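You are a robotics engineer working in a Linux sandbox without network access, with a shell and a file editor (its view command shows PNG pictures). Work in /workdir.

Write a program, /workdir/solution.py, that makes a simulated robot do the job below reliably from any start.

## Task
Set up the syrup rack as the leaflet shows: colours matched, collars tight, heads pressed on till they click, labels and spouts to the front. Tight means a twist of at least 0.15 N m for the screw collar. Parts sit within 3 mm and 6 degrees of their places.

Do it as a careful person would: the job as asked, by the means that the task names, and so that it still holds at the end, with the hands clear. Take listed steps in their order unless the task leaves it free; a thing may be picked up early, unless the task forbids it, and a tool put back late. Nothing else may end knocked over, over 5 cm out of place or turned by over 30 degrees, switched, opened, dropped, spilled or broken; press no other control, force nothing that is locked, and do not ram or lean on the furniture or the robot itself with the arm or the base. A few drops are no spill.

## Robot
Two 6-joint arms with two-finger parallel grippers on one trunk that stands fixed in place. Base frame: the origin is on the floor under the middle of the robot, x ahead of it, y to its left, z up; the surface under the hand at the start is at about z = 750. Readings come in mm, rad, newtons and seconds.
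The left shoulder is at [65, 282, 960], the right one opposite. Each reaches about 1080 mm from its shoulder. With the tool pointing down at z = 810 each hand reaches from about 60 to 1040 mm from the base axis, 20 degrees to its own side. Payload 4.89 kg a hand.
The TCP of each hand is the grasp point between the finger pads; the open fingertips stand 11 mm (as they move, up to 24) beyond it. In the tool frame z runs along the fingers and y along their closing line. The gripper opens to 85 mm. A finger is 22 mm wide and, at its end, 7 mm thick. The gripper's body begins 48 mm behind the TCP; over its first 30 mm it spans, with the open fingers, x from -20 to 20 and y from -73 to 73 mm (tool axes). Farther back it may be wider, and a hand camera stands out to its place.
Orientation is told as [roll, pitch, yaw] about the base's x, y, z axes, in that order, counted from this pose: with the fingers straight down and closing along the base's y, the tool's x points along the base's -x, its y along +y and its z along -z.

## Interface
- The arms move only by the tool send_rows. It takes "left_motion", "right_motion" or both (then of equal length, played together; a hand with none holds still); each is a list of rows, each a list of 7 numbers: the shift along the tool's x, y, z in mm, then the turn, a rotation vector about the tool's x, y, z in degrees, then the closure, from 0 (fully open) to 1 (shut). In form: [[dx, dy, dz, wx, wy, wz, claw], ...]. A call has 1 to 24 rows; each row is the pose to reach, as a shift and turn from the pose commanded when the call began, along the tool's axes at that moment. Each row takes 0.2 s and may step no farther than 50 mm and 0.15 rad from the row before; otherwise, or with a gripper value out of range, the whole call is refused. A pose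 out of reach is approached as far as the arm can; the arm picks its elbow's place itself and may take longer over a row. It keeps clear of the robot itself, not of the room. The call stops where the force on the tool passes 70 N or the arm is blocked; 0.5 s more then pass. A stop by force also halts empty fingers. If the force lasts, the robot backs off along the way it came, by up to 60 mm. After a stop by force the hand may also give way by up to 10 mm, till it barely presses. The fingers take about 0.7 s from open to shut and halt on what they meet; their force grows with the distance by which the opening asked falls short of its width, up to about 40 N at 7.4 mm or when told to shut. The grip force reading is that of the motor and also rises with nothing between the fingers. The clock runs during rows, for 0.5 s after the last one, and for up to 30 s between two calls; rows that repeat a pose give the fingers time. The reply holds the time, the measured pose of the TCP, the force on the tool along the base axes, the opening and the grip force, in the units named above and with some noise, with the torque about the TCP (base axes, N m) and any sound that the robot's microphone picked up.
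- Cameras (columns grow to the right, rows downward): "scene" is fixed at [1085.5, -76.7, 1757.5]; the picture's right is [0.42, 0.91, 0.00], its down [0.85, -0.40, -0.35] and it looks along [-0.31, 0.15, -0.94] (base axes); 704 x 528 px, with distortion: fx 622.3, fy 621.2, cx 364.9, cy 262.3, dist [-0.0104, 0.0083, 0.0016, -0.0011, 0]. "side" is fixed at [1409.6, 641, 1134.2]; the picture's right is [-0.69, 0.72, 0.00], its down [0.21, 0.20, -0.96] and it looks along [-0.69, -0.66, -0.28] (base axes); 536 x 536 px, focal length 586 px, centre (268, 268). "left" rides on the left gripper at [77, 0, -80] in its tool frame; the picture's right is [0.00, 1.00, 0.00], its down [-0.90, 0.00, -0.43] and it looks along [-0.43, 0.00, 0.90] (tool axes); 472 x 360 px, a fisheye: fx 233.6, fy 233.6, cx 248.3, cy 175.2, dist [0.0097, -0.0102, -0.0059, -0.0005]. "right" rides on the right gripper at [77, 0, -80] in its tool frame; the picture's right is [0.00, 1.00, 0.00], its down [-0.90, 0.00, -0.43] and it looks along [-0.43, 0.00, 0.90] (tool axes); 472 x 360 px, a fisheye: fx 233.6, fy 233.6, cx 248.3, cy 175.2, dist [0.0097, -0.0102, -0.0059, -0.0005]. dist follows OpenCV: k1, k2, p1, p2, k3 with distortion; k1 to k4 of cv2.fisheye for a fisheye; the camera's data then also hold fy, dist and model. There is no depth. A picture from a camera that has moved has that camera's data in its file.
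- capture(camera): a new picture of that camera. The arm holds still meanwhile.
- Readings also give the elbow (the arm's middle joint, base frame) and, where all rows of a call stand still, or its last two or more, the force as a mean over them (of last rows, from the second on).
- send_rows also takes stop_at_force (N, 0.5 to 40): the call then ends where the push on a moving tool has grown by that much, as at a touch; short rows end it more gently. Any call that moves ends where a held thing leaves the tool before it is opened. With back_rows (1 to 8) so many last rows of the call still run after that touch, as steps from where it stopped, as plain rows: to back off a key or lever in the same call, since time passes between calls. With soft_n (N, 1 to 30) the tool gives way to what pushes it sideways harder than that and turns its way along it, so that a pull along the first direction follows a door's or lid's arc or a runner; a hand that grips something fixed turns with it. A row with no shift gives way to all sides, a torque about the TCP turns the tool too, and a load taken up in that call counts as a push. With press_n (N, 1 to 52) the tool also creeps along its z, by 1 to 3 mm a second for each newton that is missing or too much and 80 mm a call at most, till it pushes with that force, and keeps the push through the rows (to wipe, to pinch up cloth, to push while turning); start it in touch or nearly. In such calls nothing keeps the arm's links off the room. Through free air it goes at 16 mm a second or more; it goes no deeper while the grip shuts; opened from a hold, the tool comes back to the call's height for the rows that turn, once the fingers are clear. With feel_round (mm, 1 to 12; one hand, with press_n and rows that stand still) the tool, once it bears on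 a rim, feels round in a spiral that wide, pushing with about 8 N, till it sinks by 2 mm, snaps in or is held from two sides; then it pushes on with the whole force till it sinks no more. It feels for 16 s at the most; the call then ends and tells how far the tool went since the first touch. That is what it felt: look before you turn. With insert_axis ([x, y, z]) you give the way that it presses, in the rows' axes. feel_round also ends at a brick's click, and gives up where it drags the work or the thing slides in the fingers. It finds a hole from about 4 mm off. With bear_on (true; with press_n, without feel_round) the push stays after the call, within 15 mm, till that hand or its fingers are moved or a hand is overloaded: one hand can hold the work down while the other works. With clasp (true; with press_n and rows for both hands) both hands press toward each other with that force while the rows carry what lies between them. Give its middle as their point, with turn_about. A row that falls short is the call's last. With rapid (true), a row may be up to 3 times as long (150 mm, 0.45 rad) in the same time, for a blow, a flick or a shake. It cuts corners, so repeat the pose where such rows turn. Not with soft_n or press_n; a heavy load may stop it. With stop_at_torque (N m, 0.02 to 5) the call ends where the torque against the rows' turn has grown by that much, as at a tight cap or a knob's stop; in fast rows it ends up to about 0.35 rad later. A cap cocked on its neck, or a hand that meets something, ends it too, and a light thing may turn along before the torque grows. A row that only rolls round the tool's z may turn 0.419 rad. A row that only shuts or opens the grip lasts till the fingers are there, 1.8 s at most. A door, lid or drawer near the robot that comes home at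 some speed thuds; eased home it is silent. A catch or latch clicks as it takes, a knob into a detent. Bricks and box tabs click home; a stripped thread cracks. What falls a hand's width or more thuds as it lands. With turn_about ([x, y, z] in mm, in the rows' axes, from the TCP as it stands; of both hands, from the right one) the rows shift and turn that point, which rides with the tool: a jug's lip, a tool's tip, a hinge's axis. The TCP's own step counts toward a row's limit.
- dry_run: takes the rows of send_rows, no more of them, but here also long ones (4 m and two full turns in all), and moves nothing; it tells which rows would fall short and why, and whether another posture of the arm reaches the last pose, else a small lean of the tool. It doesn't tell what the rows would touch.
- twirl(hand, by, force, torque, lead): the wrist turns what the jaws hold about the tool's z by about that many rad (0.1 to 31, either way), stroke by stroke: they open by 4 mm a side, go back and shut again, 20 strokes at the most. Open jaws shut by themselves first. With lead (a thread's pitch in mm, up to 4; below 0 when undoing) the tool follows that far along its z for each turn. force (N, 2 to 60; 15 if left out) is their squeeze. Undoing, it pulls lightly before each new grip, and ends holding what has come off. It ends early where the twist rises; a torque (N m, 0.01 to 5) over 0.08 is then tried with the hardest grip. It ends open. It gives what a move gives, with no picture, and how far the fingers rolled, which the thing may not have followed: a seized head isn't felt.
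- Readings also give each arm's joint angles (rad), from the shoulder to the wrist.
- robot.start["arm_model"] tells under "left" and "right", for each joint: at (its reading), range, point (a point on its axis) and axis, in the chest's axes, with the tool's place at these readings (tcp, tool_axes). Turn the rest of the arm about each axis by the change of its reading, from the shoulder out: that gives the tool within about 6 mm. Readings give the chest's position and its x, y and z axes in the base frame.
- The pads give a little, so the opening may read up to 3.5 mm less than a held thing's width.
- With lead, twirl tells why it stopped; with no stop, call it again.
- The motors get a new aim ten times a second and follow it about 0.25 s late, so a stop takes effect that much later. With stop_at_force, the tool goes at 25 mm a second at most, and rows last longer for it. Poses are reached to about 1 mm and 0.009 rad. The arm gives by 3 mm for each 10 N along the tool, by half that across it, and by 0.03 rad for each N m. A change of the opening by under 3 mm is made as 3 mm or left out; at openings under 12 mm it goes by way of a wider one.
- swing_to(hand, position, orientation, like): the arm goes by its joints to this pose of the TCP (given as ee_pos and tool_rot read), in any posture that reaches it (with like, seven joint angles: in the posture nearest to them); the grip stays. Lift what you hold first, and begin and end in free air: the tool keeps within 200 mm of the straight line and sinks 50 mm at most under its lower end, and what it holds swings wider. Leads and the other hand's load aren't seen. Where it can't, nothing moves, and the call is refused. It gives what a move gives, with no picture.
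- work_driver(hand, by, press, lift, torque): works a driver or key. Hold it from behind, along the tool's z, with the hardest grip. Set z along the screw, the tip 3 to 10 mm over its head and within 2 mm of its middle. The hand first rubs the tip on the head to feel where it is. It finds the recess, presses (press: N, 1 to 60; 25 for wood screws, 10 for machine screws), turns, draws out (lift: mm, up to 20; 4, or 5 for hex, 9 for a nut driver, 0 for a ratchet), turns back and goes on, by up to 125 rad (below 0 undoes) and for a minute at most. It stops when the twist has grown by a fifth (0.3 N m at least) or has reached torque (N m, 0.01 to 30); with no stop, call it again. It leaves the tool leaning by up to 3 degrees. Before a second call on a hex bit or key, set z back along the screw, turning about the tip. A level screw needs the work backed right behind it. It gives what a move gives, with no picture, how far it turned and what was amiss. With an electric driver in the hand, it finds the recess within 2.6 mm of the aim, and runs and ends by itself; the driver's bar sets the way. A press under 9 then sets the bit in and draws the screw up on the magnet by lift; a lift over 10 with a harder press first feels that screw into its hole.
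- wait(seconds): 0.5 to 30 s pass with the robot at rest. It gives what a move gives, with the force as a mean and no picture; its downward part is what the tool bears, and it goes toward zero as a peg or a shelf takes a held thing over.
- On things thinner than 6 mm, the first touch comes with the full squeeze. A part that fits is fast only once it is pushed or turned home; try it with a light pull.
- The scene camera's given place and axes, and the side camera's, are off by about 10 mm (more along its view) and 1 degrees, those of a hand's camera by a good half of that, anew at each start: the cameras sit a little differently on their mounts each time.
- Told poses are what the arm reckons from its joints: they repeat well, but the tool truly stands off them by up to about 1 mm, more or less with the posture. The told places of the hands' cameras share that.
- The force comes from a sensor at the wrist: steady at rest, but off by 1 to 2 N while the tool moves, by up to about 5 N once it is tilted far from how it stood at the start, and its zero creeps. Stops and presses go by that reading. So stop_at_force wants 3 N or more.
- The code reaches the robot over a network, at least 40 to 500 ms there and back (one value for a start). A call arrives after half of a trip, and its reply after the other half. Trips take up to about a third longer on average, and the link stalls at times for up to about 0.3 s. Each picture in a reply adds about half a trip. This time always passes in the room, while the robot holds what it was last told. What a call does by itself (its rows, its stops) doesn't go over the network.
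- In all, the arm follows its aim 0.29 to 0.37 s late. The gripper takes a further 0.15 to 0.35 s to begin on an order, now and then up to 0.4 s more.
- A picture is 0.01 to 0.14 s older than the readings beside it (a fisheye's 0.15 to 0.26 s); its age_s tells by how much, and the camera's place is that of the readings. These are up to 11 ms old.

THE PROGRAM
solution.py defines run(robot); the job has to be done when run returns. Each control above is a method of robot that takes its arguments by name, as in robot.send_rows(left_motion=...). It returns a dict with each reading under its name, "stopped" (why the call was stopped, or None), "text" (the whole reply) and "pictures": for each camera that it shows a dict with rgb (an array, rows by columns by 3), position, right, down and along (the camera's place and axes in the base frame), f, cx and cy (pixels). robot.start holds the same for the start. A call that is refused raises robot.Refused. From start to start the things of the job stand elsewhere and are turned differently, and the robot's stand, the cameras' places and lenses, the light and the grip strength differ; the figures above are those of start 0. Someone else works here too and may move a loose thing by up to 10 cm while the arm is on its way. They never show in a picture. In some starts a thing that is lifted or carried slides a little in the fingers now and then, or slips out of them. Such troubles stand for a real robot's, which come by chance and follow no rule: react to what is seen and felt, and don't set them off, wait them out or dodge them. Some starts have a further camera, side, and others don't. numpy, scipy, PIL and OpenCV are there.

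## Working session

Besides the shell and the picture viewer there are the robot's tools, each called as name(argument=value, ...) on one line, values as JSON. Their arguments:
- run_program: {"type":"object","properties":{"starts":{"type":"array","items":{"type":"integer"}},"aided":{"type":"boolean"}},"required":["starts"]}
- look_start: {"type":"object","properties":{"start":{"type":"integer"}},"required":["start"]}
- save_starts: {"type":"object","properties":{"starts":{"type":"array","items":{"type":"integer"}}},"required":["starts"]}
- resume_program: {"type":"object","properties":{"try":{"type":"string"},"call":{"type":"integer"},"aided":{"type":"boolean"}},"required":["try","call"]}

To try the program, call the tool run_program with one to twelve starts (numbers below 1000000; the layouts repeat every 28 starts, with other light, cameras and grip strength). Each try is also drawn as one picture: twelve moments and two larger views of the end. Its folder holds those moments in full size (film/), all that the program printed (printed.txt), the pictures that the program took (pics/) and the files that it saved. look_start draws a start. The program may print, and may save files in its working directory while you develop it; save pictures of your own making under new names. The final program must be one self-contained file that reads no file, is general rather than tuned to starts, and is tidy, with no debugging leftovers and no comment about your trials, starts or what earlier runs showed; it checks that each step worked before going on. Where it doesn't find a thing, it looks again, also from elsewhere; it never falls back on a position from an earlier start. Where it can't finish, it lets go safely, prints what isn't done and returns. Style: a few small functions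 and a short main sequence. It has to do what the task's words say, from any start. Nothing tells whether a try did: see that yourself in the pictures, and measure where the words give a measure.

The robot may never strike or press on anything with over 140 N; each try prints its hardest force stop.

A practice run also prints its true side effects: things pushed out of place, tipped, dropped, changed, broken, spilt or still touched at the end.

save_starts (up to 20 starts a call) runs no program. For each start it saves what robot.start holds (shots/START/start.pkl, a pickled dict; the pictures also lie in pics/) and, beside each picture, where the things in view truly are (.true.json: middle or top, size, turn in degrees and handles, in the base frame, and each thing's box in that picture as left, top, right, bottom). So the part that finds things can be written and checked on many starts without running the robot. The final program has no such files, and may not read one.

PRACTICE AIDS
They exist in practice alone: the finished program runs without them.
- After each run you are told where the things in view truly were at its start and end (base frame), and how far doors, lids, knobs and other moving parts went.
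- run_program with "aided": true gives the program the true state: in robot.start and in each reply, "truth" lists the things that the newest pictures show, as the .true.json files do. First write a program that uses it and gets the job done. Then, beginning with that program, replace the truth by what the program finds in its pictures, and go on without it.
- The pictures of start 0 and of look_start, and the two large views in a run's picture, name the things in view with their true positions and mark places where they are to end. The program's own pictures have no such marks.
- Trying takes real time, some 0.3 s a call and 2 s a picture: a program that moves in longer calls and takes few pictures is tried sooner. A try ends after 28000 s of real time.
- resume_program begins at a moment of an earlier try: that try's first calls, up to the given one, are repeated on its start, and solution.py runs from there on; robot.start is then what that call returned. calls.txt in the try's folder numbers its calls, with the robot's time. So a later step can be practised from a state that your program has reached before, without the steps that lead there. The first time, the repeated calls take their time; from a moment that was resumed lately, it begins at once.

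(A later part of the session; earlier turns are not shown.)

```bash
cd /workdir && cat src/00* src/10* src/20* src/30* src/35* src/40*
```

```text
import itertools

import cv2
import numpy as np
from scipy.spatial.transform import Rotation

# ---------------------------------------------------------------- poses (4 x 4, mm)

X, Y, Z = np.eye(3)
inv = np.linalg.inv


def shift(x=0.0, y=0.0, z=0.0):
    pose = np.eye(4)
    pose[:3, 3] = x, y, z
    return pose


def turn(axis, degrees):
    return nudge(np.r_[0, 0, 0, np.radians(degrees) * axis])


def nudge(six):
    """The pose made of a shift and a rotation vector."""
    pose = shift(*six[:3])
    pose[:3, :3] = cv2.Rodrigues(np.array(six[3:], float))[0]
    return pose


def six_of(pose):
    return np.r_[pose[:3, 3], Rotation.from_matrix(pose[:3, :3]).as_rotvec()]


def apply(pose, points):
    return points @ np.swapaxes(pose[..., :3, :3], -1, -2) + pose[..., None, :3, 3]


def length(vectors):
    return np.linalg.norm(vectors, axis=-1)


def unit(vectors):
    return vectors / np.maximum(length(vectors), 1e-9)[..., None]


def dot(a, b):
    return (a * b).sum(-1)


def tilt_of(pose):
    return np.degrees(np.arccos(np.clip(pose[2, 2], -1, 1)))


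def heading_of(pose):
    return np.degrees(np.arctan2(pose[1, 0], pose[0, 0]))


def grid(*axes):
    return np.stack(np.meshgrid(*axes, indexing="ij"), -1).reshape(-1, len(axes)).astype(float)


def circle(step):
    return range(0, 360, step)


DOWN = turn(Y, 180)
TABLE = 750.0

# ---------------------------------------------------------------- pictures

# Ranges of log red/green, log green/blue and log brightness, each less that of the table's wood in the shade.
TINTS = {
    "wood": [((-0.08, 0.10), (-0.12, 0.2), (-0.8, 1.2))],
    "cream": [((-0.19, 0.0), (-0.43, -0.27), (-0.25, 2))],
    "orange": [((0.16, 0.5), (-0.25, 0.6), (-1.0, 1.2))],
    "green": [((-1.3, -0.38), (-0.45, 0.05), (-1.0, 1.2))],
    "dark": [((-0.34, -0.04), (-0.72, -0.33), (-4, -0.4)), ((-0.17, -0.02), (-0.48, -0.3), (-4, 0.4))],
    "pale": [((-0.3, 0.0), (-0.64, -0.3), (-0.25, 2))],
}
BRIGHTER = {"cream": 1}


class View:
    """One picture of a hand's fisheye camera; the balls are the robot, which hides a part of it."""

    def __init__(self, picture, balls, error):
        self.rgb = np.ascontiguousarray(picture["rgb"])
        self.told = shift(*picture["position"])
        self.told[:3, :3] = np.array([picture["right"], picture["down"], picture["along"]]).T
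        self.focal = np.array([picture["f"], picture.get("fy", picture["f"])])
        self.middle = np.array([picture["cx"], picture["cy"]])
        self.bend = np.float32([*picture["dist"][3::-1], 1])
        self.correct(error)
        self.open = self.open_part(*balls)
        self.smooth = cv2.GaussianBlur(self.rgb.astype(np.float32), (0, 0), 0.7)
        red, green, blue = np.moveaxis(np.log(self.smooth + 6), -1, 0)
        hues = np.stack([red - green, green - blue, green], -1)
        self.hues, self.tints = hues - self.wood_hue(hues), {}

    def correct(self, error):
        self.pose = self.told @ nudge(error)
        self.eye = self.pose[:3, 3]

    def project(self, points):
        x, y, z = np.moveaxis(((points - self.eye) @ self.pose[:3, :3]).astype(np.float32), -1, 0)
        off = np.maximum(np.hypot(x, y), 1e-6)
        angle = np.minimum(np.arctan2(off, z), 1.4)
        gain = angle * np.polyval(self.bend, angle * angle) / off
        return np.stack([x * gain, y * gain], -1) * self.focal + self.middle

    def sample(self, image, pixels):
        flat = np.asarray(pixels, np.float32).reshape(-1, 2)
        padded = np.pad(flat, ((0, 512 - len(flat) % 512), (0, 0))).reshape(-1, 512, 2)
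        values = cv2.remap(image, padded, None, cv2.INTER_LINEAR, borderMode=cv2.BORDER_REPLICATE)
        return values.reshape(-1, *image.shape[2:])[:len(flat)].reshape(*pixels.shape[:-1], *image.shape[2:])

    def open_part(self, middles, radii):
        rows, columns = self.rgb.shape[:2]
        mask = np.zeros((rows, columns), np.uint8)
        cv2.circle(mask, self.middle.astype(int), int(self.focal[0]), 1, -1)
        ranges = length(middles - self.eye)
        for pixel, radius, away in zip(self.project(middles), radii, ranges):
            if away > 1.5 * radius and np.abs(pixel).max() < 2000:
                cv2.circle(mask, pixel.astype(int), int(3 + 1.1 * self.focal[0] * np.arcsin(radius / away)), 0, -1)
        return cv2.rectangle(mask, (0, 0), (columns - 1, rows - 1), 0, 6)

    def shows(self, pixels):
        return self.sample(self.open, pixels) > 0

    def pixel_size(self, points):
        return length(points - self.eye) / self.focal[0]

    def wood_hue(self, hues):
        """The colour of the table's wood in the shade, which is the yardstick for all others."""
        pixels = self.project(grid(np.arange(450, 950, 6), np.arange(-600, 600, 6), [TABLE]))
        found = self.sample(hues, pixels[self.shows(pixels)])
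        found = found[(np.abs(found[:, 0] - 0.06) < 0.13) & (np.abs(found[:, 1] - 0.44) < 0.16) & (found[:, 2] > 3.6)]
        if len(found) < 30:
            return np.float32([0.06, 0.4, 4.8])
        return np.median(found[found[:, 2] < np.percentile(found[:, 2], 15) + 0.35], 0)

    def tint(self, name):
        """For each pixel, from 0 to 1, how well it goes with that colour."""
        if name not in self.tints:
            low, high = np.moveaxis(np.float32(TINTS[name]), -1, 0)[:, :, None, None]
            beyond = np.maximum(np.maximum(low - self.hues, self.hues - high), 0) / np.float32([0.05, 0.05, 0.2])
            self.tints[name] = np.exp(-dot(beyond, beyond).min(0) / 2)
        return self.tints[name]

    def change(self, these, those, colour=None):
        """The squared difference of colours, in just visible steps; from a thing of that colour outward, if given."""
        change = (self.sample(self.hues, these) - self.sample(self.hues, those)) / np.float32([0.04, 0.05, 0.05])
        wrong_way = change[..., 2] * BRIGHTER.get(colour, 0) < 0
        return dot(change, change) * np.where(wrong_way, 0.02 if colour else 1, 1) + wrong_way * dot(change[..., :2], change[..., :2]) * 0.1

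# ---------------------------------------------------------------- the things and their shapes

COLOURS = ("cream", "orange", "green")
POCKETS = dict(zip(COLOURS, (-72.0, 0.0, 72.0)))


class Part:
    """A prism with rounded corners (a cylinder by default); without height it is a mark on a face."""

    def __init__(self, width, depth, low, high, radius=None, at=np.eye(4), pale=False):
        self.half = np.array([width, depth, high - low]) / 2
        self.radius = width / 2 if radius is None else radius
        self.at, self.pale, self.solid = at @ shift(z=(low + high) / 2), pale, high > low

    def outline(self, step):
        """Corners of the polygon that stands for the cross-section."""
        angles = np.radians(grid(np.arange(4) * 90, np.linspace(0, 90, 7 if self.radius > 6 else 3)))
        quarter, angle = angles[:, 0] + np.pi / 4, angles.sum(1)
        corners = (np.sign(np.c_[np.cos(quarter), np.sin(quarter)]) * (self.half[:2] - self.radius)
                   + self.radius * np.c_[np.cos(angle), np.sin(angle)])
        return np.concatenate([np.linspace(a, b, int(np.ceil(length(b - a) / step - 1e-6)), endpoint=False)
                               for a, b in zip(corners, np.roll(corners, -1, 0))])

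    def edges(self, step):
        """Short pieces of edge: rows of middle, run and the normals of the two faces that meet there."""
        corners = np.pad(self.outline(step), ((0, 0), (0, 1)))
        runs = np.roll(corners, -1, 0) - corners
        sides, ups, top = unit(np.cross(runs, Z)), np.tile(Z, (len(runs), 1)), self.half[2]
        pieces = [(corners + runs / 2 + top * Z, runs, sides, ups)]
        if self.solid:
            count = int(np.ceil(2 * top / step))
            pieces.append((corners + runs / 2 - top * Z, runs, sides, -ups))
            pieces += [(corners + top * ((2 * k + 1) / count - 1) * Z, ups * 2 * top / count, sides, np.roll(sides, 1, 0))
                       for k in range(count)]
        rows = np.concatenate([np.stack(piece, 1) for piece in pieces])
        rows = rows[dot(rows[:, 2], rows[:, 3]) < 0.9999] @ self.at[:3, :3].T
        rows[:, 0] += self.at[:3, 3]
        return rows

    def balls(self):
        """Balls (x, y, z, radius) that roughly fill the part."""
        radius = max(self.half.min(), 4)
        spans = np.maximum(self.half - radius, 0)
        middles = grid(*[np.linspace(-span, span, 1 + int(np.ceil(span / radius))) for span in spans])
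        return np.c_[apply(self.at, middles), np.full(len(middles), radius)]

    def gap(self, points):
        """Signed distance from points in the part's own frame."""
        over = np.abs(points) - self.half
        flat = over[..., :2] + self.radius
        side = length(np.maximum(flat, 0)) + np.minimum(flat.max(-1), 0) - self.radius
        return np.hypot(np.maximum(side, 0), np.maximum(over[..., 2], 0)) + np.minimum(np.maximum(side, over[..., 2]), 0)


class Shape:
    """Parts, with heights on the axis at which the thing shows its colour, and a radius (mm) that lies outside it there."""

    def __init__(self, step, cores, girth, *parts):
        self.cores, self.girth = np.outer(cores, Z), girth
        self.solids = [part for part in parts if part.solid]
        edges = [part.edges(step) for part in parts]
        self.edges = np.concatenate(edges)
        counts = [len(rows) for rows in edges]
        self.marks = np.repeat([not part.solid for part in parts], counts)
        self.pale = np.repeat([part.pale for part in parts], counts)
        self.size = length(self.edges[:, 0]).max()
        self.balls = np.concatenate([part.balls() for part in self.solids])

    def outline(self, poses, eye, every=1):
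        """The pieces of edge that the eye has in outline: which pose, which piece, place, outward way, length."""
        middles, _, sides, ups = np.moveaxis(self.edges, 1, 0)
        eyes = ((eye - poses[:, :3, 3])[:, None] @ poses[:, :3, :3])[:, 0]
        first, second = eyes @ sides.T - dot(middles, sides), eyes @ ups.T - dot(middles, ups)
        shown = np.where(self.marks, second > 0.35 * length(eyes)[:, None], first * second < 0)
        which, piece = (indices[::every] for indices in np.nonzero(shown))
        across = np.cross(self.edges[piece, 1], unit(eyes[which] - middles[piece]))
        outward = unit(across) * np.sign(dot(across, np.where(self.marks[:, None], -sides, sides + ups)[piece]))[:, None]
        turned = np.stack([middles[piece], outward], 1) @ np.swapaxes(poses[which, :3, :3], 1, 2)
        return which, piece, turned[:, 0] + poses[which, :3, 3], turned[:, 1], length(across)


SHAPES = {
    "rack": Shape(12, [10], 70, Part(229, 85, -17.5, 18, 5),
                  *[Part(52.5, 52.5, 18, 18, 1, shift(x)) for x in POCKETS.values()]),
    "flask": Shape(9, [-42, 42], 42, Part(49.5, 49.5, -68, 41.5, 6), Part(25.5, 25.5, 41.5, 69), Part(18.3, 18.3, 69, 69)),
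    "pump": Shape(5, [0], 16, Part(7, 7, 9.5, 32), Part(15.5, 15.5, -8, 9.5), Part(26, 26, -10, -8, pale=True),
                  Part(15.5, 15.5, -49, -10, pale=True), Part(5, 5, -128, -49, pale=True)),
    "collar": Shape(5, [0], 25, Part(34.3, 34.3, -10, 9.5), Part(16.4, 16.4, 9.5, 9.5)),
    "head": Shape(4, [7], 18, Part(24.5, 24.5, 4, 12), Part(18, 18, -12.5, 4), Part(6.5, 29, 6, 12, 1, shift(y=-25))),
    "board": Shape(16, [0], 170, Part(250, 230, -6, 0, 12), Part(41, 210, 119, 122, 3, shift(-85)),
                   *[Part(30, 5, 0, 119, 1, shift(-85, y)) for y in (-101, 101)]),
    "leaflet": Shape(30, [0], 260, Part(300, 420, -3, 0, 1, turn(Y, 60))),
}


class Thing:
    def __init__(self, kind, colour, pose=None):
        self.kind, self.colour, self.shape, self.pose = kind, colour, SHAPES[kind], pose
        self.sure, self.faces_known, self.home = False, kind not in ("flask", "rack"), False
        self.missed_at = []

    def __str__(self):
        return self.kind if self.colour in ("pale", "dark") else f"{self.colour} {self.kind}"

    @property
    def place(self):
        return self.pose[:3, 3]

    def at(self, pose):
        return Thing(self.kind, self.colour, pose)

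    def gap(self, points):
        """The distance from each point to the thing; exact only near by."""
        gaps = length(points - self.place) - self.shape.size
        near = gaps < 90
        if near.any():
            gaps[near] = np.min([part.gap(apply(inv(self.pose @ part.at), points[near])) for part in self.shape.solids], 0)
        return gaps

    def hides(self, points, eye):
        """Which points lie behind this thing, seen from the eye."""
        hidden = np.zeros(len(points), bool)
        for part in self.shape.solids:
            into = inv(self.pose @ part.at)
            starts, half = apply(into, points), part.half - [0.3 * part.radius + 0.2] * np.array([1, 1, 0]) - 0.2
            ways = apply(into, eye[None]) - starts + 1e-9
            a, b = (-half - starts) / ways, (half - starts) / ways
            hidden |= np.maximum(np.minimum(a, b).max(1), 0) < np.minimum(np.maximum(a, b).min(1), 1)
        return hidden

# ---------------------------------------------------------------- the arms' joints and bulk

SIDES = {"right": np.array([1, 1, 1]), "left": np.array([1, -1, 1])}  # the left arm is the right one's mirror image
ARM_BASE = np.array([60, -420, 960])
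UPPER_ARM, FOREARM, WRIST_ASIDE, WRIST, TOOL = 425, 392, 134, 100, 242
JOINT_RANGE = np.array([(-2.8, 2.8), (-1.5, 1.85), (0.16, 2.7), (-1.05, 4.6), (0.4, 2.75), (-2.95, 2.95)])


def outward_and_aside(heading):
    cos, sin = np.cos(heading), np.sin(heading)
    return cos * X + sin * Y, cos * Y - sin * X


def forward(side, joints):
    """The tool's pose, and a chain of points from the elbow to the wrist."""
    heading, shoulder, elbow, first, second, roll = np.moveaxis(joints[..., None], -2, 0)
    out, aside = outward_and_aside(heading)
    bend = ARM_BASE + UPPER_ARM * (np.sin(shoulder) * out + np.cos(shoulder) * Z)
    end = bend + FOREARM * (np.sin(shoulder + elbow) * out + np.cos(shoulder + elbow) * Z)
    link = np.cos(shoulder + elbow - first) * out - np.sin(shoulder + elbow - first) * Z
    wrist = end + WRIST_ASIDE * aside + WRIST * link
    z = np.cos(second) * aside + np.sin(second) * np.cross(aside, link)
    x = -np.cos(roll) * link - np.sin(roll) * np.cross(z, link)
    x, z, place = (vector * SIDES[side] for vector in (x, z, wrist + TOOL * z))
    pose = np.tile(np.eye(4), (*joints.shape[:-1], 1, 1))
    pose[..., :3, :] = np.stack([x, np.cross(z, x), z, place], -1)
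    chain = [bend + share * (end - bend) for share in np.linspace(0, 1, 7)]
    chain += [end + WRIST_ASIDE / 2 * aside, end + WRIST_ASIDE * aside, wrist]
    return pose, np.stack(chain, -2) * SIDES[side]


def backward(side, pose):
    """The joint angles for a pose of the tool, elbow up; nan where it is out of reach."""
    x, _, z, place = np.moveaxis(pose[..., :3, :] * SIDES[side][:, None], -1, 0)
    wrist = place - TOOL * z - ARM_BASE
    with np.errstate(invalid="ignore"):
        heading = np.arctan2(wrist[..., 1], wrist[..., 0]) - np.arcsin(WRIST_ASIDE / length(wrist[..., :2]))
        out, aside = outward_and_aside(heading[..., None])
        link = unit(np.cross(z, aside))
        end = wrist - WRIST * link - WRIST_ASIDE * aside
        elbow = np.arccos((dot(end, end) - UPPER_ARM ** 2 - FOREARM ** 2) / (2 * UPPER_ARM * FOREARM))
    shoulder = (np.arctan2(dot(end, out), end[..., 2])
                - np.arctan2(FOREARM * np.sin(elbow), UPPER_ARM + FOREARM * np.cos(elbow)))
    first = shoulder + elbow - np.arctan2(-link[..., 2], dot(link, out))
    roll = np.arctan2(dot(np.cross(x, link), z), -dot(link, x))
    return np.stack([heading, shoulder, elbow, first, np.arccos(np.clip(dot(z, aside), -1, 1)), roll], -1)


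def joint_room(joints):
    """How far (rad) the nearest joint is from the end of its range; negative where the pose can't be had."""
    return np.nan_to_num(np.minimum(joints - JOINT_RANGE[:, 0], JOINT_RANGE[:, 1] - joints).min(-1), nan=-1)


def finger_balls(opening):
    """Balls (x, y, z, radius in the tool's frame) that fill the fingers and their links."""
    half = opening / 2
    tip = np.sqrt(57.5 ** 2 - (half - 5.7) ** 2) - 33
    balls = [(x, half + 4, tip - back, 4) for x in (-7, 0, 7) for back in (4, 11, 18, 25, 32)]
    for x in (-6, 6):
        balls += [(x, half + 9, tip - 43, 9), (x, half + 21, tip - 51, 10), (x, half / 2 + 40, tip / 2 - 62, 13),
                  (x * 1.5, half / 2 + 11, tip / 2 - 58, 11), (x, 55 + half / 8, -64 - half / 2, 15)]
    return np.concatenate([balls, np.array(balls) * [1, -1, 1, 1]])


PALM_BALLS = np.array([(0, y, -68, 20) for y in (-24, 0, 24)] + [(0, 0, z, 44) for z in (-115, -145, -175, -205)])
CAMERA_BALLS = np.array([(77, -14, -90, 26), (77, 14, -90, 26), (50, 0, -112, 26)])


def body_balls(side, joints, opening, extra=CAMERA_BALLS):
    """Middles and radii of balls that fill the arm from the elbow on."""
    pose, chain = forward(side, joints)
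    hand = np.concatenate([finger_balls(opening), PALM_BALLS, extra])
    return np.concatenate([apply(pose, hand[:, :3]), chain], -2), np.r_[hand[:, 3], np.full(chain.shape[-2], 62)]


def tool_pose(side, reply):
    pose = shift(*reply[side + "_ee_pos"])
    pose[:3, :3] = Rotation.from_euler("xyz", reply[side + "_tool_rot"]).as_matrix()
    return pose @ DOWN


def robot_balls(reply):
    both = [body_balls(side, backward(side, tool_pose(side, reply)), reply[side + "_gripper_width"]) for side in SIDES]
    return [np.concatenate(column) for column in zip(*both)]

# ---------------------------------------------------------------- calibration on the grain of the table top

CELL = 1.5
MAP_X, MAP_Y = np.arange(380, 1040, CELL), np.arange(-750, 750, CELL)
MAP = grid(MAP_X, MAP_Y, [TABLE]).reshape(len(MAP_X), len(MAP_Y), 3)


def grain_map(view):
    """The view's fine pattern laid out on the table's plane, and where that is bare wood seen from near by."""
    pixels = view.project(MAP)
    grain = np.log(view.sample(view.rgb[..., 1].astype(np.float32), pixels) + 10)
    grain = cv2.GaussianBlur(grain, (0, 0), 1.2) - cv2.GaussianBlur(grain, (0, 0), 5)
    grain /= np.sqrt(cv2.GaussianBlur(grain * grain, (0, 0), 5) + 1e-4)
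    good = view.shows(pixels) & (view.pixel_size(MAP) < 2.65) & (view.sample(view.tint("wood"), pixels) > 0.1)
    return grain, cv2.erode(good.astype(np.uint8), np.ones((33, 33))) > 0


def match_patch(first, second, u, v, reach, size=14):
    """How far a patch of one map lies off in the other, and the weight matrix of that; None if unsure."""
    wide = size + reach
    scores = cv2.matchTemplate(second[u - wide:u + wide + 1, v - wide:v + wide + 1],
                               first[u - size:u + size + 1, v - size:v + size + 1], cv2.TM_CCOEFF_NORMED)
    m, n = np.unravel_index(scores.argmax(), scores.shape)
    if scores[m, n] < 0.7 or min(m, n) == 0 or max(m, n) == 2 * reach:
        return None
    w = scores[m - 1:m + 2, n - 1:n + 2]
    slope, mixed = np.array([w[2, 1] - w[0, 1], w[1, 2] - w[1, 0]]) / 2, (w[0, 2] + w[2, 0] - w[2, 2] - w[0, 0]) / 4
    bend = np.array([[2 * w[1, 1] - w[2, 1] - w[0, 1], mixed], [mixed, 2 * w[1, 1] - w[1, 2] - w[1, 0]]])
    if np.linalg.eigvalsh(bend)[0] < 0.015:
        return None
    return CELL * (np.array([m, n]) - reach + np.linalg.solve(bend, slope)), np.linalg.cholesky(bend / 0.1).T


def grain_matches(views, reach):
    """Pairs of views with the rays (in their cameras' axes) that meet the same spot of wood."""
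    maps, found = [grain_map(view) for view in views], []
    spots = grid(range(40, len(MAP_X) - 40, 16), range(40, len(MAP_Y) - 40, 16)).astype(int)
    for pair in itertools.combinations(range(len(views)), 2):
        (first, good), (second, also) = maps[pair[0]], maps[pair[1]]
        for u, v in spots[(good & also)[tuple(spots.T)]]:
            match = match_patch(first, second, u, v, reach)
            if match:
                ends = MAP[u, v], MAP[u, v] + [*match[0], 0]
                found.append((pair, [(end - views[k].eye) @ views[k].pose[:3, :3] for k, end in zip(pair, ends)], match[1]))
    return [np.array(column) for column in zip(*found)]


def calibrate(views):
    """How a hand's camera sits off its told place: the error that makes its views agree on the table's grain."""
    told = np.array([view.told for view in views])
    spread = np.r_[[8] * 3, [0.012] * 3, 0.5, [0.2] * 3 * len(views)]  # the camera, the table's height, each view

    def misfit(x):
        poses = told @ nudge(x[:6])
        eyes, ways = (poses[:, :3, 3] + x[7:].reshape(-1, 3))[pairs], (poses[pairs, :3, :3] @ rays[..., None])[..., 0]
        spots = eyes + ways * ((TABLE + x[6] - eyes[..., 2]) / ways[..., 2])[..., None]
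        return (weights @ (spots[:, 0] - spots[:, 1])[:, :2, None]).ravel()

    x = np.zeros(len(spread))
    for reach, scales in ((24, (8, 4, 4, 1.5, 1.5, 1.5, 0.5, 0.5)), (8, (1.5, 1, 0.5)), (3, (0.4, 0.4, 0.4))):
        pairs, rays, weights = grain_matches(views, reach)
        for scale in scales:
            off = misfit(x)
            slopes = np.array([misfit(x + step) - off for step in np.diag(spread * 1e-3)]).T * 1e3
            trust = np.repeat((1 + (length(off.reshape(-1, 2)) / scale) ** 2) ** -2, 2) / (2 * scale) ** 2
            x -= spread * np.linalg.solve(slopes.T @ (slopes * trust[:, None]) + np.eye(len(x)),
                                          slopes.T @ (trust * off) + x / spread)
        for view in views:
            view.correct(x[:6])
    return x[:6]cat: 'src/00*': No such file or directory
```

```bash
cd /workdir && cat src/45* src/50* src/60*
```

```text
# ---------------------------------------------------------------- finding things by their outlines

FREE = np.array([20, 20, 20, 0.4, 0.4, 0.4])  # how far a fit may shift (mm) and turn (rad) a thing, by base axis
STANDING = np.array([20, 20, 0.02, 1e-4, 1e-4, 0.4])


def hidden(points, view, things):
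    return np.any([np.zeros(len(points), bool)] + [thing.hides(points, view.eye) for thing in things], 0)


def showing(thing, points, views):
    """The views that have any of these places in sight, and near enough to show the thing's shape."""
    return [view for view in views
            if (view.shows(view.project(points)) & (view.pixel_size(points) < thing.shape.girth / 6)).any()]


def own_colour(thing, view, pixels, piece):
    own = view.sample(view.tint(thing.colour), pixels)
    pale = thing.shape.pale[piece]
    if pale.any():
        own[pale] = view.sample(view.tint("pale"), pixels[pale])
    return own


def rate(thing, poses, views, others, slack=0.0, every=1):
    """For each pose, from 0 to 1: how much of the thing's outline the views show, to within the slack (mm)."""
    total, weight = np.zeros(len(poses)), np.full(len(poses), 0.3 * thing.shape.size)
    for view in showing(thing, apply(poses[::50], thing.shape.edges[::7, 0]).reshape(-1, 3), views):
        which, piece, points, outward, spans = thing.shape.outline(poses, view.eye, every)
        if len(poses) == 1:
            clear = ~hidden(points, view, [thing.at(poses[0])] + others)
        else:
            clear = ~hidden(poses[:, :3, 3], view, others)[which]
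        size = view.pixel_size(points)
        step = outward * np.maximum(slack, 1.5 * size)[:, None]
        inner, outer = view.project(points - step), view.project(points + step)
        counts = every * spans / np.maximum(size, 1) ** 2 * (clear & view.shows(inner) & view.shows(outer))
        middle, along = (inner + outer) / 2, (inner - outer)[:, ::-1] * [0.5, -0.5]
        across = view.change(inner, outer, thing.colour if thing.kind == "head" else None)
        plain = across / (1 + across + 2 * view.change(middle + along, middle - along))
        total += np.bincount(which, counts * own_colour(thing, view, inner, piece) * plain, len(poses))
        weight += np.bincount(which, counts, len(poses))
    return total / weight


def find_edges(thing, view, others, reach):
    """For the pieces of the outline: place, outward way, how far out (mm) the picture has an edge, and weight."""
    _, piece, points, outward, spans = thing.shape.outline(thing.pose[None], view.eye)
    pixels, size = view.project(points), view.pixel_size(points)
    keep = view.shows(pixels) & ~hidden(points, view, others)
    piece, points, outward, spans, pixels, size = (a[keep] for a in (piece, points, outward, spans, pixels, size))
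    reach = np.hypot(reach / size, 1.0)[:, None]
    steps = np.arange(-(np.ceil(4 * reach.max(initial=1)) + 5), np.ceil(4 * reach.max(initial=1)) + 6) / 2
    lines = pixels[:, None] + steps[:, None] * (view.project(points + outward * size[:, None]) - pixels)[:, None]
    colours, own = view.sample(view.smooth, lines), own_colour(thing, view, lines, piece)
    change = colours[:, 5:-3] - colours[:, 3:-5]
    sharp = length(change - 0.5 * change.mean(-1, keepdims=True))
    contrast = sharp / (20 + colours[:, 4:-4].mean(-1))
    peaks = (sharp >= np.roll(sharp, 1, 1)) & (sharp > np.roll(sharp, -1, 1))
    peaks[:, [0, -1]] = False
    merit = peaks * contrast / (contrast + 0.08) * (0.15 + own[:, :-8]) * (1 - 0.4 * own[:, 8:])
    best, rows = np.clip((merit * np.exp(-(steps[4:-4] / reach) ** 2 / 2)).argmax(1), 1, len(steps) - 10), np.arange(len(points))
    before, at, after = (sharp[rows, best + k] for k in (-1, 0, 1))
    offsets = steps[4:-4][best] + np.clip((after - before) / (4 * np.maximum(2 * at - before - after, 1e-6)), -0.25, 0.25)
    return points, outward, offsets * size, size, merit[rows, best] * spans / size


def fit(thing, pose, views, others, freedom, reach=4.0, axes=np.eye(3), riders=()):
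    """The pose near the given one at which the outline, with that of its riders, lies best on the pictures' edges."""
    views = showing(thing, apply(pose, thing.shape.edges[::7, 0]), views)
    moved, centre, both, motion = np.zeros(6), shift(*pose[:3, 3]), np.kron(np.eye(2), axes), np.eye(4)
    for share in (1, 1, 0.7, 0.5, 0.3, 0.2, 0.1, 0.1) if views else ():
        group = [member.at(motion @ member.pose) for member in (thing.at(pose), *riders)]
        points, outward, offsets, size, weights = map(np.concatenate, zip(*[
            find_edges(member, view, group + others, reach * share) for view in views for member in group]))
        slopes = np.c_[outward, np.cross(points - group[0].place, outward)] @ both * freedom
        doubt, step = np.hypot(0.6 * size, reach * share / 2), np.zeros(6)
        for _ in range(4):
            trust = 0.2 * weights / (doubt ** 2 + (offsets - slopes @ step) ** 2)
            step = np.linalg.solve(slopes.T @ (slopes * trust[:, None]) + np.eye(6),
                                   slopes.T @ (trust * offsets) - moved / freedom)
        moved += step * freedom
        motion = centre @ nudge(both @ moved) @ inv(centre)
    return motion @ pose


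def stands_out(thing, points, views, others):
    """In what share of the views that see them these points have the thing's colour, and other colours around."""
    total, count = np.zeros(len(points)), np.full(len(points), 0.3)
    ring = np.array([turn(Z, angle)[:2, 0] for angle in circle(60)])
    for view in views:
        pixels = view.project(points)
        seen = np.flatnonzero(view.shows(pixels))
        seen = seen[~hidden(points[seen], view, others)]
        around = pixels[seen, None] + ring * (thing.shape.girth / view.pixel_size(points[seen]))[:, None, None]
        change = view.change(pixels[seen, None], around, thing.colour if thing.kind == "head" else None)
        total[seen] += view.sample(view.tint(thing.colour), pixels[seen]) * (change / (3 + change)).mean(1)
        count[seen] += 1
    return total / count


def has_room(thing, pose, others):
    points = apply(pose, thing.shape.edges[:, 0])
    inside = np.any([points[:, 2] < TABLE - 6] + [other.gap(points) < -1 for other in others], 0)
    return (inside.mean() < 0.1 and all(length(pose[:3, 3] - place) > 10 for place in thing.missed_at)
            and all(other.gap(pose[None, :3, 3])[0] > 0.3 * thing.shape.girth for other in others))


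def spread_out(poses, scores, apart, count):
    """Indices of the best poses, no two of them alike."""
    chosen = []
    for k in np.argsort(-scores)[:600]:
        if len(chosen) < count and all(length(poses[k, :3, 3] - poses[j, :3, 3]) > apart
                                       or length(poses[k, :3, 2] - poses[j, :3, 2]) > 0.6 for j in chosen):
            chosen.append(k)
    return chosen


def search(thing, rests, spots, views, others, step, freedom):
    """The best pose and its rating, out of each way of resting at each spot (x, y, height of the support)."""
    cores = apply(rests, thing.shape.cores).reshape(-1, 3)
    rests = np.repeat(rests, len(thing.shape.cores), 0)
    heights, level = np.unique(np.round(cores[:, 2] / step) * step, return_inverse=True)
    shares = np.array([stands_out(thing, spots + height * Z, views, others) for height in heights])[level]
    rest, spot = np.unravel_index(np.argsort(-shares, axis=None)[:8000], shares.shape)
    keep = shares[rest, spot] >= 0.4 * shares.max()
    poses = rests[rest[keep]]
    poses[:, :3, 3] += spots[spot[keep]] - cores[rest[keep]] * (X + Y)
    scores = np.concatenate([rate(thing, some, views, others, 0.7 * step, 3)
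                             for some in np.array_split(poses, len(poses) // 2000 + 1)])
    fits = [fit(thing, poses[k], views, others, freedom, step) for k in spread_out(poses, scores, 1.5 * step, 5)]
    ratings = [rate(thing, pose[None], views, others)[0] * has_room(thing, pose, others) for pose in fits]
    return fits[np.argmax(ratings)], max(ratings)


def resting(shape, turns):
    """Those turns, each lifted so that the shape just touches the level zero."""
    return np.array([shift(z=-apply(pose, shape.edges[:, 0])[:, 2].min()) @ pose for pose in turns])


def label_sign(view, pose, others):
    """How surely (1) or surely not (-1) the front face of a flask at this pose bears two lines of print on paper."""
    points = apply(pose, grid(np.arange(-10, 11, 4), [-25.2], np.arange(-4, 5, 2), [17, 9, 2, -4, -12]) @ np.eye(3)[[0, 1, 2, 2]])
    pixels = view.project(points).reshape(6, 5, 5, 2)
    above, first, between, second, below = view.sample(view.hues, pixels)[..., 2].mean(0).T
    lines = np.min([above - first, 2 * (between - first), below - second], 0).max()
    paper = view.sample(view.tint("pale"), pixels).mean((0, 1)).min()
    return np.clip(min(lines / 0.018, paper / 0.3) - 1, -1, 1) * face_on(view, pose, points, others)


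def plates_sign(view, pose, others):
    """How surely (1) or surely not (-1) the front of a rack at this pose bears the coloured name plates."""
    points = [apply(pose, grid(POCKETS[colour] + np.arange(-20, 21, 10), [-43], [-5, 5])) for colour in ("orange", "green")]
    orange, green = (view.sample(view.hues, view.project(some))[:, 0].mean() for some in points)
    return np.clip((orange - green) / 0.2 - 1, -1, 1) * face_on(view, pose, np.concatenate(points), others)


def face_on(view, pose, points, others):
    """From 0 to 1: how well the view shows these points of a front face."""
    if not view.shows(view.project(points)).all() or hidden(points, view, others).mean() > 0.15:
        return 0.0
    facing = -dot(unit(view.eye - points.mean(0)), pose[:3, 1])
    return np.clip((facing - 0.15) / view.pixel_size(points).mean() * 7 - 0.3, 0, 1)

# ---------------------------------------------------------------- what stands where

REGION = (420, 1020), (-640, 640)
STAND_HOLES = grid([-85], [-72, 0, 72], [4])  # in the board's frame: where the tips of the pumps hang
SEEN, PLAIN = 0.33, 0.6  # the ratings from which a thing counts as seen, and as seen beyond doubt
GROUND = grid(*[np.arange(*span, 5) for span in REGION], [TABLE]).reshape(np.ptp(REGION[0]) // 5, -1, 3)


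def turns(headings, tilts=(0,), rolls=(0,)):
    return [turn(Z, a) @ turn(Y, b) @ turn(Z, c) for a, b, c in itertools.product(headings, tilts, rolls)]


STANDS = {"leaflet": turns(range(-30, 31, 6)), "board": turns(range(-30, 31, 6)), "rack": turns(range(0, 180, 8)),
          "flask": turns(range(0, 90, 15)), "pump": turns([0]), "collar": turns([0]), "head": turns(circle(15))}
TIPPED = {"flask": turns(circle(15), (90, 72), (0, 45)) + turns(circle(20), (15, 35, 55), (0, 45))}
STEPS = {"leaflet": 20, "board": 14, "rack": 10, "flask": 10, "pump": 3, "collar": 4, "head": 3.5}


def upright(thing):
    return tilt_of(thing.pose) < 3


class Scene:
    def __init__(self):
        self.leaflet, self.board, self.rack = Thing("leaflet", "pale"), Thing("board", "pale"), Thing("rack", "dark")
        self.flasks, self.pumps, self.heads = ({colour: Thing(kind, colour) for colour in COLOURS[::-1]}
                                               for kind in ("flask", "pump", "head"))
        self.collars = {colour: Thing("collar", "dark") for colour in COLOURS[::-1]}
        self.things = [self.leaflet, self.board, self.rack]
        for group in (self.flasks, self.pumps, self.collars, self.heads):
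            self.things += group.values()
        self.room = None

    def besides(self, *these):
        return [thing for thing in self.things if thing.pose is not None and thing not in these]

    def stack(self, colour):
        """What has been put together in that colour's pocket, from the flask up."""
        return [group[colour] for group in (self.flasks, self.pumps, self.collars, self.heads) if group[colour].home]

    def riders(self):
        return [part for colour in COLOURS for part in self.stack(colour)]

    def searches(self, thing):
        """Where and how the thing may rest, the likelier ways first: turns, spots and the freedom of a fit."""
        step, stands = STEPS[thing.kind], STANDS[thing.kind]
        table = grid(*[np.arange(*span, step) for span in REGION], [TABLE])
        if thing.kind == "pump":
            yield stands, apply(self.board.pose, STAND_HOLES), STANDING
        elif thing.kind in ("collar", "head"):
            yield stands, apply(self.board.pose, grid(np.arange(-60, 126, step), np.arange(-115, 116, step), [0])), STANDING
            yield stands, table, FREE * [1, 1, 0.2, 1e-4, 1e-4, 1]
        elif thing.kind == "flask":
            yield stands, table, FREE
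            yield TIPPED["flask"], table, FREE
        else:
            yield stands, table, STANDING

    def find(self, thing, views):
        """Searches the views for the thing, and tells how well they show it."""
        carried = self.riders() if thing is self.rack else []
        others, best, rating = self.besides(thing, *carried), None, 0
        if thing.pose is not None:
            best = fit(thing, thing.pose, views, others + carried, STANDING if upright(thing) else FREE)
            rating = rate(thing, best[None], views, others + carried)[0]
        for ways, spots, freedom in self.searches(thing):
            if rating < PLAIN:
                found = search(thing, resting(thing.shape, ways), spots, views, others, STEPS[thing.kind], freedom)
                best, rating = found if found[1] > rating + 0.02 else (best, rating)
        thing.sure = rating > SEEN
        if thing.sure:
            if thing.kind == "flask" and tilt_of(best) < 4:
                support = min((TABLE, TABLE + 6), key=lambda height: abs(best[2, 3] - 69 - height))
                best = fit(thing, shift(*best[:2, 3], support + 69) @ turn(Z, heading_of(best)), views, others, STANDING)
            if carried and dot(best[:3, 0], thing.pose[:3, 0]) < 0:
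                best = best @ turn(Z, 180)
            for part in carried:
                part.pose = best @ inv(thing.pose) @ part.pose
            thing.pose, thing.faces_known = best, bool(carried) or thing.kind not in ("flask", "rack")
        return rating

    def find_front(self, thing, views):
        """Turns the pose of a flask or the rack so that its front is the side with the label or the name plates."""
        sign, poses = (label_sign, turns(circle(90))) if thing.kind == "flask" else (plates_sign, turns(circle(180)))
        votes = [sum(sign(view, thing.pose @ pose, self.besides(thing)) for view in views) for pose in poses]
        thing.pose = thing.pose @ poses[np.argmax(votes)]
        thing.faces_known = max(votes) - sorted(votes)[-2] > 0.6 and max(votes) > -0.3

    def map_room(self, views):
        """For each spot of the table, how far it is to anything but bare wood and the things that are known."""
        spots = GROUND.reshape(-1, 3)
        wood, count = np.zeros(len(spots)), np.zeros(len(spots))
        for view in views:
            pixels = view.project(spots)
            seen = view.shows(pixels) & (view.pixel_size(spots) < 3) & ~hidden(spots + 2 * Z, view, self.besides())
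            wood, count = wood + seen * view.sample(view.tint("wood"), pixels), count + seen
        under = np.any([thing.gap(spots + 10 * Z) < 8 for thing in (self.rack, *self.flasks.values())
                        if thing.pose is not None and thing.place[2] < TABLE + 60], 0)
        bare = ((wood > 0.3 * count) | under).reshape(GROUND.shape[:2]).astype(np.uint8)
        bare = cv2.morphologyEx(bare, cv2.MORPH_CLOSE, np.ones((3, 3)))
        self.room = 5 * cv2.distanceTransform(np.pad(bare, 1), cv2.DIST_L2, 5)[1:-1, 1:-1]

    def room_at(self, points):
        cells = np.clip(np.round((points - GROUND[0, 0])[..., :2] / 5).astype(int), 0, np.array(self.room.shape) - 1)
        return self.room[cells[..., 0], cells[..., 1]]

# ---------------------------------------------------------------- moving a hand

OPEN = 85.0
OVERHEAD = TABLE + 185  # a hand and its load stay above this while they travel
SLOPES = np.array([Z] + [Z + slope * turn(Z, angle)[:3, 0] for slope in (0.3, 0.7) for angle in circle(45)])


class Trouble(Exception):
    """A step did not go as planned; it may go better after another look."""


def between(start, end, step):
    """Poses along the straight way, no more than step mm and a small turn apart."""
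    way = np.r_[end[:3, 3] - start[:3, 3], six_of(end @ inv(start))[3:]]
    count = int(max(length(way[:3]) / step, length(way[3:]) / (0.003 * step))) + 1
    poses = [nudge(way * k / count) @ shift(*-start[:3, 3]) @ start for k in range(1, count + 1)]
    return [shift(*start[:3, 3]) @ pose for pose in poses]


class Hand:
    def __init__(self, robot, side, scene):
        self.robot, self.side, self.scene, self.reply = robot, side, scene, robot.start
        self.opening, self.camera_error = OPEN, np.zeros(6)
        self.load = self.hold = self.origin = None  # the thing in the fingers, its pose in the tool's frame, where it was
        self.heard = []

    @property
    def pose(self):
        return tool_pose(self.side, self.reply)

    @property
    def width(self):
        return self.reply[self.side + "_gripper_width"]

    @property
    def push(self):
        return self.reply[self.side + "_wrist_force"][2]

    def send(self, poses, **options):
        """Goes through these poses and comes to rest; tells whether something stopped it."""
        poses, start = [*poses, *[poses[-1]] * 3], self.pose
        for first in range(0, len(poses), 20):
            rows = [[*six_of(inv(start) @ pose) * np.repeat([1, 180 / np.pi], 3), 1 - self.opening / OPEN]
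                    for pose in poses[first:first + 20]]
            self.reply = self.robot.send_rows(**{self.side + "_motion": np.array(rows).tolist()}, **options)
            start = poses[min(first + 20, len(poses)) - 1]
            self.heard.append(self.reply.get("heard") or "")
            self.mind_load()
            if self.reply["stopped"]:
                return True
        return False

    def mind_load(self):
        if self.load:
            self.load.pose = self.pose @ self.hold
            if self.width < 3:
                lost, self.load = self.load, None
                lost.sure = False
                raise Trouble(f"the {lost} slipped out of the fingers")

    def glide(self, pose, step=25):
        if self.send(between(self.pose, pose, step)):
            raise Trouble(f"the {self.side} hand was stopped on its way")

    def settle_at(self, pose):
        self.glide(pose, 15)
        if length(self.pose[:3, 3] - pose[:3, 3]) > 0.3:
            self.glide(pose)

    def feel(self, pose, force, step=1.5):
        """Goes there slowly, unless it touches something; tells whether it did."""
        return self.send(between(self.pose, pose, max(step, length(pose[:3, 3] - self.pose[:3, 3]) / 16)), stop_at_force=force)

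    def spread(self, opening):
        self.opening = opening
        self.send([self.pose])

    def let_go(self, opening):
        self.load = None
        self.spread(opening)

    def look(self):
        picture = self.robot.capture(camera=self.side)["pictures"][self.side]
        return View(picture, robot_balls(self.reply), self.camera_error)

    def balls(self, joints, opening):
        carried = np.zeros((0, 4))
        if self.load:
            carried = np.c_[apply(self.hold, self.load.shape.balls[:, :3]), self.load.shape.balls[:, 3]]
        return body_balls(self.side, joints, opening, np.r_[CAMERA_BALLS, carried])

    def clearance(self, joints, opening, things, floor=TABLE):
        """For each posture, the least gap between the arm with its load and these things or the floor."""
        middles, radii = self.balls(joints, opening)
        return (np.min([middles[..., 2] - floor] + [thing.gap(middles) for thing in things], 0) - radii).min(-1)

    def ascent(self, pose, opening, things):
        """Postures that lead up from there on the clearest slope, and the index from which they are overhead."""
        ways = np.tile(pose, (len(SLOPES), 32, 1, 1))
        ways[..., :3, 3] += SLOPES[:, None] * np.arange(0, 480, 15)[:, None]
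        best, least = None, np.inf
        for slope, joints in zip(SLOPES, backward(self.side, ways)):
            sound = np.r_[True, (joint_room(joints[1:]) > -0.05) & (np.abs(np.diff(joints, axis=0)).max(1) < 0.5), False]
            joints = joints[:sound.argmin()]
            overhead = self.clearance(joints, opening, [], OVERHEAD) > 0
            if overhead.any():
                first = overhead.argmax()
                gaps = self.clearance(joints[:first + 1], opening, things)
                cost = np.mean(np.maximum(15 - gaps, 0) ** 2) + 4 * length(slope) + max(first + 8 - len(joints), 0)
                if cost < least:
                    best, least = (joints, first), cost
        if best is None:
            raise Trouble(f"the {self.side} hand has no way up")
        return best

    def route(self, pose):
        """Postures that lead there over the things on the table."""
        if joint_room(backward(self.side, pose)) < -0.05:
            raise Trouble(f"the {self.side} hand can't reach where it has to go")
        things, opening = self.scene.besides(self.load), self.width if self.load else self.opening
        (up, first), (down, last) = (self.ascent(end, opening, things) for end in (self.pose, pose))
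        for more in range(0, 16, 3):
            up_part, down_part = up[:first + more + 1], down[:last + more + 1]
            across = np.linspace(up_part[-1], down_part[-1], 2 + int(np.abs(up_part[-1] - down_part[-1]).max() / 0.02))
            gaps = self.clearance(across, opening, things, OVERHEAD - 50)
            if gaps.min() > min(25, gaps[0] - 2, gaps[-1] - 2):
                return np.concatenate([up_part, across, down_part[::-1]])
        raise Trouble(f"the {self.side} hand has no clear way")

    def travel(self, pose):
        way = self.route(pose)
        poses = forward(self.side, way)[0]
        turned = Rotation.from_matrix(np.swapaxes(poses[:-1, :3, :3], 1, 2) @ poses[1:, :3, :3]).magnitude()
        rows = np.r_[0, np.cumsum(np.maximum(length(np.diff(poses[:, :3, 3], axis=0)) / 38, turned / 0.12) + 1e-9)]
        paces = np.minimum(1, 0.35 * np.arange(1, int(rows[-1]) + 5))
        paces = np.cumsum(np.minimum(paces, paces[::-1]))
        postures = np.array([np.interp(paces * rows[-1] / paces[-1], rows, joint) for joint in way.T]).T
        if self.send(list(forward(self.side, postures)[0])):
            raise Trouble(f"the {self.side} hand was stopped on its way")
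```

```bash
cd /workdir && cat src/70* src/80*
```

```text
# ---------------------------------------------------------------- looking

# For the right hand, mirrored for the left: the spot in view, and the heading, lean and length of the line of sight.
SURVEY = [((700, -300), 0, 25, 440), ((740, -280), 80, 30, 470), ((720, -260), 150, 10, 430),
          ((660, -260), 0, 0, 430), ((720, -300), -80, 30, 470), ((760, -20), 20, 18, 425)]
PARKED = np.array([420, -520, 1130])


def viewpoint(target, heading, lean, distance):
    """The pose of the tool whose camera has the target a little above the middle of its picture."""
    return shift(*target) @ turn(Z, heading) @ turn(Y, -lean) @ shift(z=distance) @ turn(Y, 15) @ DOWN @ shift(-77, 0, 80)


def survey(hand):
    views, mirror = [], SIDES[hand.side]
    for spot, heading, lean, distance in SURVEY:
        hand.travel(viewpoint(np.r_[spot, TABLE] * mirror, heading * mirror[1], lean, distance))
        views.append(hand.look())
    return views


def look_around(hand, target, count=3, distance=290):
    """Pictures of the target from sides as different as the arm can reach."""
    poses = np.array([viewpoint(target, *way, distance) for way in grid(circle(20), (15, 25, 38))])
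    joints, things = backward(hand.side, poses), hand.scene.besides(hand.load)
    usable = joint_room(joints) > 0.05
    usable[usable] = hand.clearance(joints[usable], OPEN, things, TABLE + 110) > 25
    poses = poses[usable]
    eyes = apply(poses, np.array([[77, 0, -80]]))[:, 0]
    chosen, views = [int(length(eyes - hand.pose[:3, 3]).argmin())] if len(poses) else [], []
    while 0 < len(chosen) < count:
        chosen.append(int(length(eyes[:, None] - eyes[chosen]).min(1).argmax()))
    for k in sorted(set(chosen), key=lambda k: joints[usable][k, 5]):
        hand.travel(poses[k])
        views.append(hand.look())
    return views


class Cell:
    """The robot's two hands and what they know of the table."""

    def __init__(self, robot):
        self.scene = Scene()
        self.hands = [Hand(robot, side, self.scene) for side in SIDES]

    def use(self, hand):
        """Gets the other hand out of the way."""
        for other in self.hands:
            if other is not hand:
                park(other)
        return hand

    def nearest(self, place):
        return self.use(min(self.hands, key=lambda hand: length(ARM_BASE * SIDES[hand.side] - place)))

    def get_to_know(self):
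        views = []
        for hand in self.hands:
            hand.glide(shift(z=60) @ hand.pose)
        for hand in self.hands:
            own = survey(self.use(hand))
            hand.camera_error = calibrate(own)
            views += own
        for thing in self.scene.things:
            if thing is self.scene.pumps["green"]:
                views += look_around(self.use(self.hands[1]), apply(self.scene.board.pose, np.array([[45, 0, 0]]))[0])
            self.scene.find(thing, views)
        for thing in (self.scene.rack, *self.scene.flasks.values()):
            if thing.sure:
                self.scene.find_front(thing, views)
        self.scene.map_room(views)

    def look_for(self, thing):
        """Finds the thing anew: about where it was last, then over the whole table."""
        views = []
        if thing.pose is not None:
            target = np.r_[thing.place[:2], TABLE + 40]
            views = look_around(self.nearest(target), target, 4, 340)
            self.scene.find(thing, views)
        for hand in self.hands:
            if not thing.sure:
                views += survey(self.use(hand))
                self.scene.find(thing, views)
        if not thing.sure:
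            raise Trouble(f"the {thing} is nowhere to be seen")
        if not thing.faces_known:
            self.scene.find_front(thing, views)

    def know(self, thing):
        """Makes sure that the thing's pose is known, and which side is its front."""
        if not thing.sure:
            self.look_for(thing)
        if not thing.faces_known and upright(thing):
            self.scene.find_front(thing, look_around(self.nearest(thing.place), thing.place, 4, 260))


def park(hand):
    pose = shift(*PARKED * SIDES[hand.side]) @ DOWN
    if length(hand.pose[:3, 3] - pose[:3, 3]) > 20:
        hand.travel(pose)


def confirm(hand, view, thing, riders=(), reach=4.0):
    """Refits the thing, with what rides on it, to a new picture; it is in trouble if that doesn't show it there."""
    others = hand.scene.besides(thing, *riders)
    freedom = STANDING if upright(thing) else np.array([3, 3, 1, 0.02, 0.02, 0.05])
    motion = fit(thing, thing.pose, [view], others, freedom, reach, riders=riders) @ inv(thing.pose)
    others += [rider.at(motion @ rider.pose) for rider in riders]
    rating = rate(thing, (motion @ thing.pose)[None], [view], others)[0]
    if rating < (0.45 if thing.kind == "rack" else 0.27):
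        thing.sure = False
        raise Trouble(f"the {thing} is not where it was")
    for member in (thing, *riders):
        member.pose = motion @ member.pose
    return rating


def check_hold(hand, view, carried):
    """Measures how the load sits in the fingers: while it still rests it can only have shifted, later only have slid."""
    load, pose, closing = hand.load, hand.pose @ hand.hold, hand.pose[:3, 1]
    across = unit(np.cross(closing, Z))
    spins = range(-24, 25, 4) if load.kind == "head" and upright(load) else [0]
    poses = np.array([shift(z=-drop) @ pose @ turn(Z, spin) for drop in range(0, 13 if carried else 1, 2) for spin in spins])
    pose = poses[np.argmax(rate(load, poses, [view], [], 1.2) * (1 - 0.01 * (pose[2, 3] - poses[:, 2, 3])))]
    freedom = np.r_[(0.2, 1.5, 3) if carried else (2, 2, 0.05), 0.002, 0.002, 0.2 if len(spins) > 1 else 0.002]
    load.pose = fit(load, pose, [view], [], freedom, 2.5, np.array([across, closing, np.cross(across, closing)]).T)
    hand.hold = inv(hand.pose) @ load.pose
    return rate(load, load.pose[None], [view], [])[0]

# ---------------------------------------------------------------- taking and placing

STANDOFF = 75
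# By kind: the width between the pads, the opening to come with, and the straight lift that frees it.
HANDLING = {"flask": (50, 68, 45), "pump": (16, 40, 135), "collar": (35, 54, 35), "head": (25, 46, 35), "rack": (20, 42, 20)}
SPIRAL = sorted((spot for spot in grid(range(-3, 4), range(-3, 4)) @ [[1, 0, 0], [0.5, 0.866, 0]] if length(spot) < 3.1), key=length)


def grips(rolls, leans, points, backs):
    """Poses of the tool in a thing's frame that come at a point of it, and a cost for leaning and hanging back."""
    ways = list(itertools.product(rolls, leans, points, backs))
    poses = [shift(*point) @ turn(Z, roll) @ turn(Y, lean) @ DOWN @ shift(z=-back) for roll, lean, point, back in ways]
    return np.array(poses), np.array([abs(lean) / 10 + (back - backs[0]) / 8 for _, lean, _, back in ways])


GRIPS = {
    "flask": grips((90, 270, 0, 180), range(-90, 91, 15), (32 * Z, 8 * Z), (0, 8, 15)),
    "pump": grips(circle(15), range(-30, 31, 10), (-3 * Z,), (22,)),
    "collar": grips(circle(15), range(-20, 21, 10), (0 * Z,), (17,)),
    "head": grips((90, 270, 75, 105, 255, 285, 62, 118, 242, 298), range(-20, 21, 10), (3 * Z,), (19,)),
    "rack": grips((90, 270), range(-20, 21, 10), (-35 * X, 35 * X), (20,)),
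}


def awkwardness(hand, poses, opening, lift, things, floor):
    """For each pose of the tool, a cost for how near it comes to things and to the arm's limits; inf if too near."""
    stations = np.stack([poses @ shift(z=-back) for back in (0, 18, 42, STANDOFF)]
                        + [shift(z=share * lift) @ poses for share in (0.4, 1)], 1)
    joints = backward(hand.side, stations)
    room, gap = joint_room(joints).min(1), np.full(len(poses), -1.0)
    room[np.abs(joints - joints[:, :1]).max((1, 2)) > 1] = -1
    if (room > 0).any():
        gap[room > 0] = hand.clearance(joints[room > 0], opening, things, floor).min(1)
    return np.where(gap > 1, np.maximum(9 - gap, 0) ** 2 / 6 + np.maximum(0.3 - room, 0) * 15, np.inf)


def plan(cell, thing, goals, costs):
    """The best hand, grip and goal for bringing the thing to one of the goals; None if there is no way."""
    (poses, own_costs), (_, opening, lift), scene = GRIPS[thing.kind], HANDLING[thing.kind], cell.scene
    others, floor = scene.besides(thing), TABLE + (7 if thing.kind == "flask" else 0)
    best, least = None, np.inf
    for hand in cell.hands:
        at_start = own_costs + awkwardness(hand, thing.pose @ poses, opening, lift, others + [thing] * (thing.kind == "flask"), floor)
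        usable = [k for k in np.argsort(at_start)[:40] if at_start[k] < least]
        for goal, cost in zip(goals, costs):
            if usable and cost + at_start.min() < least:
                total = cost + at_start[usable] + awkwardness(hand, goal @ poses[usable], opening, lift, others, floor)
                if total.min() < least:
                    best, least = (hand, poses[usable[total.argmin()]], goal), total.min()
    return best


def take(hand, thing, grip):
    """Looks once more from close by, grips the thing and lifts it clear."""
    width, hand.opening, lift = HANDLING[thing.kind]
    hand.travel(thing.pose @ grip @ shift(z=-STANDOFF))
    planned = thing.pose
    confirm(hand, hand.look(), thing)
    if thing.kind in ("pump", "collar") and upright(thing):
        thing.pose = shift(*thing.place - planned[:3, 3]) @ planned
    if length(planned[:3, 3] - thing.place) > 6:
        raise Trouble(f"the {thing} has shifted")
    hand.glide(thing.pose @ grip @ shift(z=-STANDOFF + 15))
    touched = hand.feel(thing.pose @ grip, 6, 5)
    if not touched:
        hand.settle_at(thing.pose @ grip)
        hand.spread(0)
    if touched or abs(hand.width - width) > 3.5:
        thing.sure = False
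        thing.missed_at += [thing.place] * (hand.width < 3)
        leave(hand, thing)
        raise Trouble(f"the fingers did not get the {thing}")
    hand.load, hand.hold = thing, inv(hand.pose) @ thing.pose
    check_hold(hand, hand.look(), carried=False)
    hand.origin = thing.pose
    hand.glide(shift(z=lift) @ hand.pose, 15)


def leave(hand, thing):
    hand.let_go(HANDLING[thing.kind][1])
    hand.glide(hand.pose @ shift(z=-STANDOFF), 15)


def lower(hand, goal, start, beyond=4):
    """Brings the load straight down from that height over its goal till it touches; tells how high it is then."""
    hand.settle_at(shift(z=start) @ goal @ inv(hand.hold))
    hand.feel(shift(z=-start - beyond) @ hand.pose, 16 if hand.load.kind == "rack" else 5)
    return hand.load.place[2] - goal[2, 3]


def insert(hand, goal, start, sunk, pitch, beyond=6):
    """Lowers the load toward its goal; where it meets a rim above the height sunk, it tries spots round about."""
    height = start
    for offset in SPIRAL:
        height = lower(hand, shift(*pitch * offset) @ goal, min(start, height + 3), beyond)
        if height < sunk:
            return height
    hand.glide(shift(z=start - height) @ hand.pose, 15)
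    raise Trouble(f"the {hand.load} does not go into its place")


def set_down(hand, goal):
    thing, lift = hand.load, HANDLING[hand.load.kind][2]
    hand.travel(shift(z=lift) @ goal @ inv(hand.hold))
    lower(hand, goal, lift if thing.kind == "pump" else 18, 12)
    leave(hand, thing)
    thing.pose = goal
```

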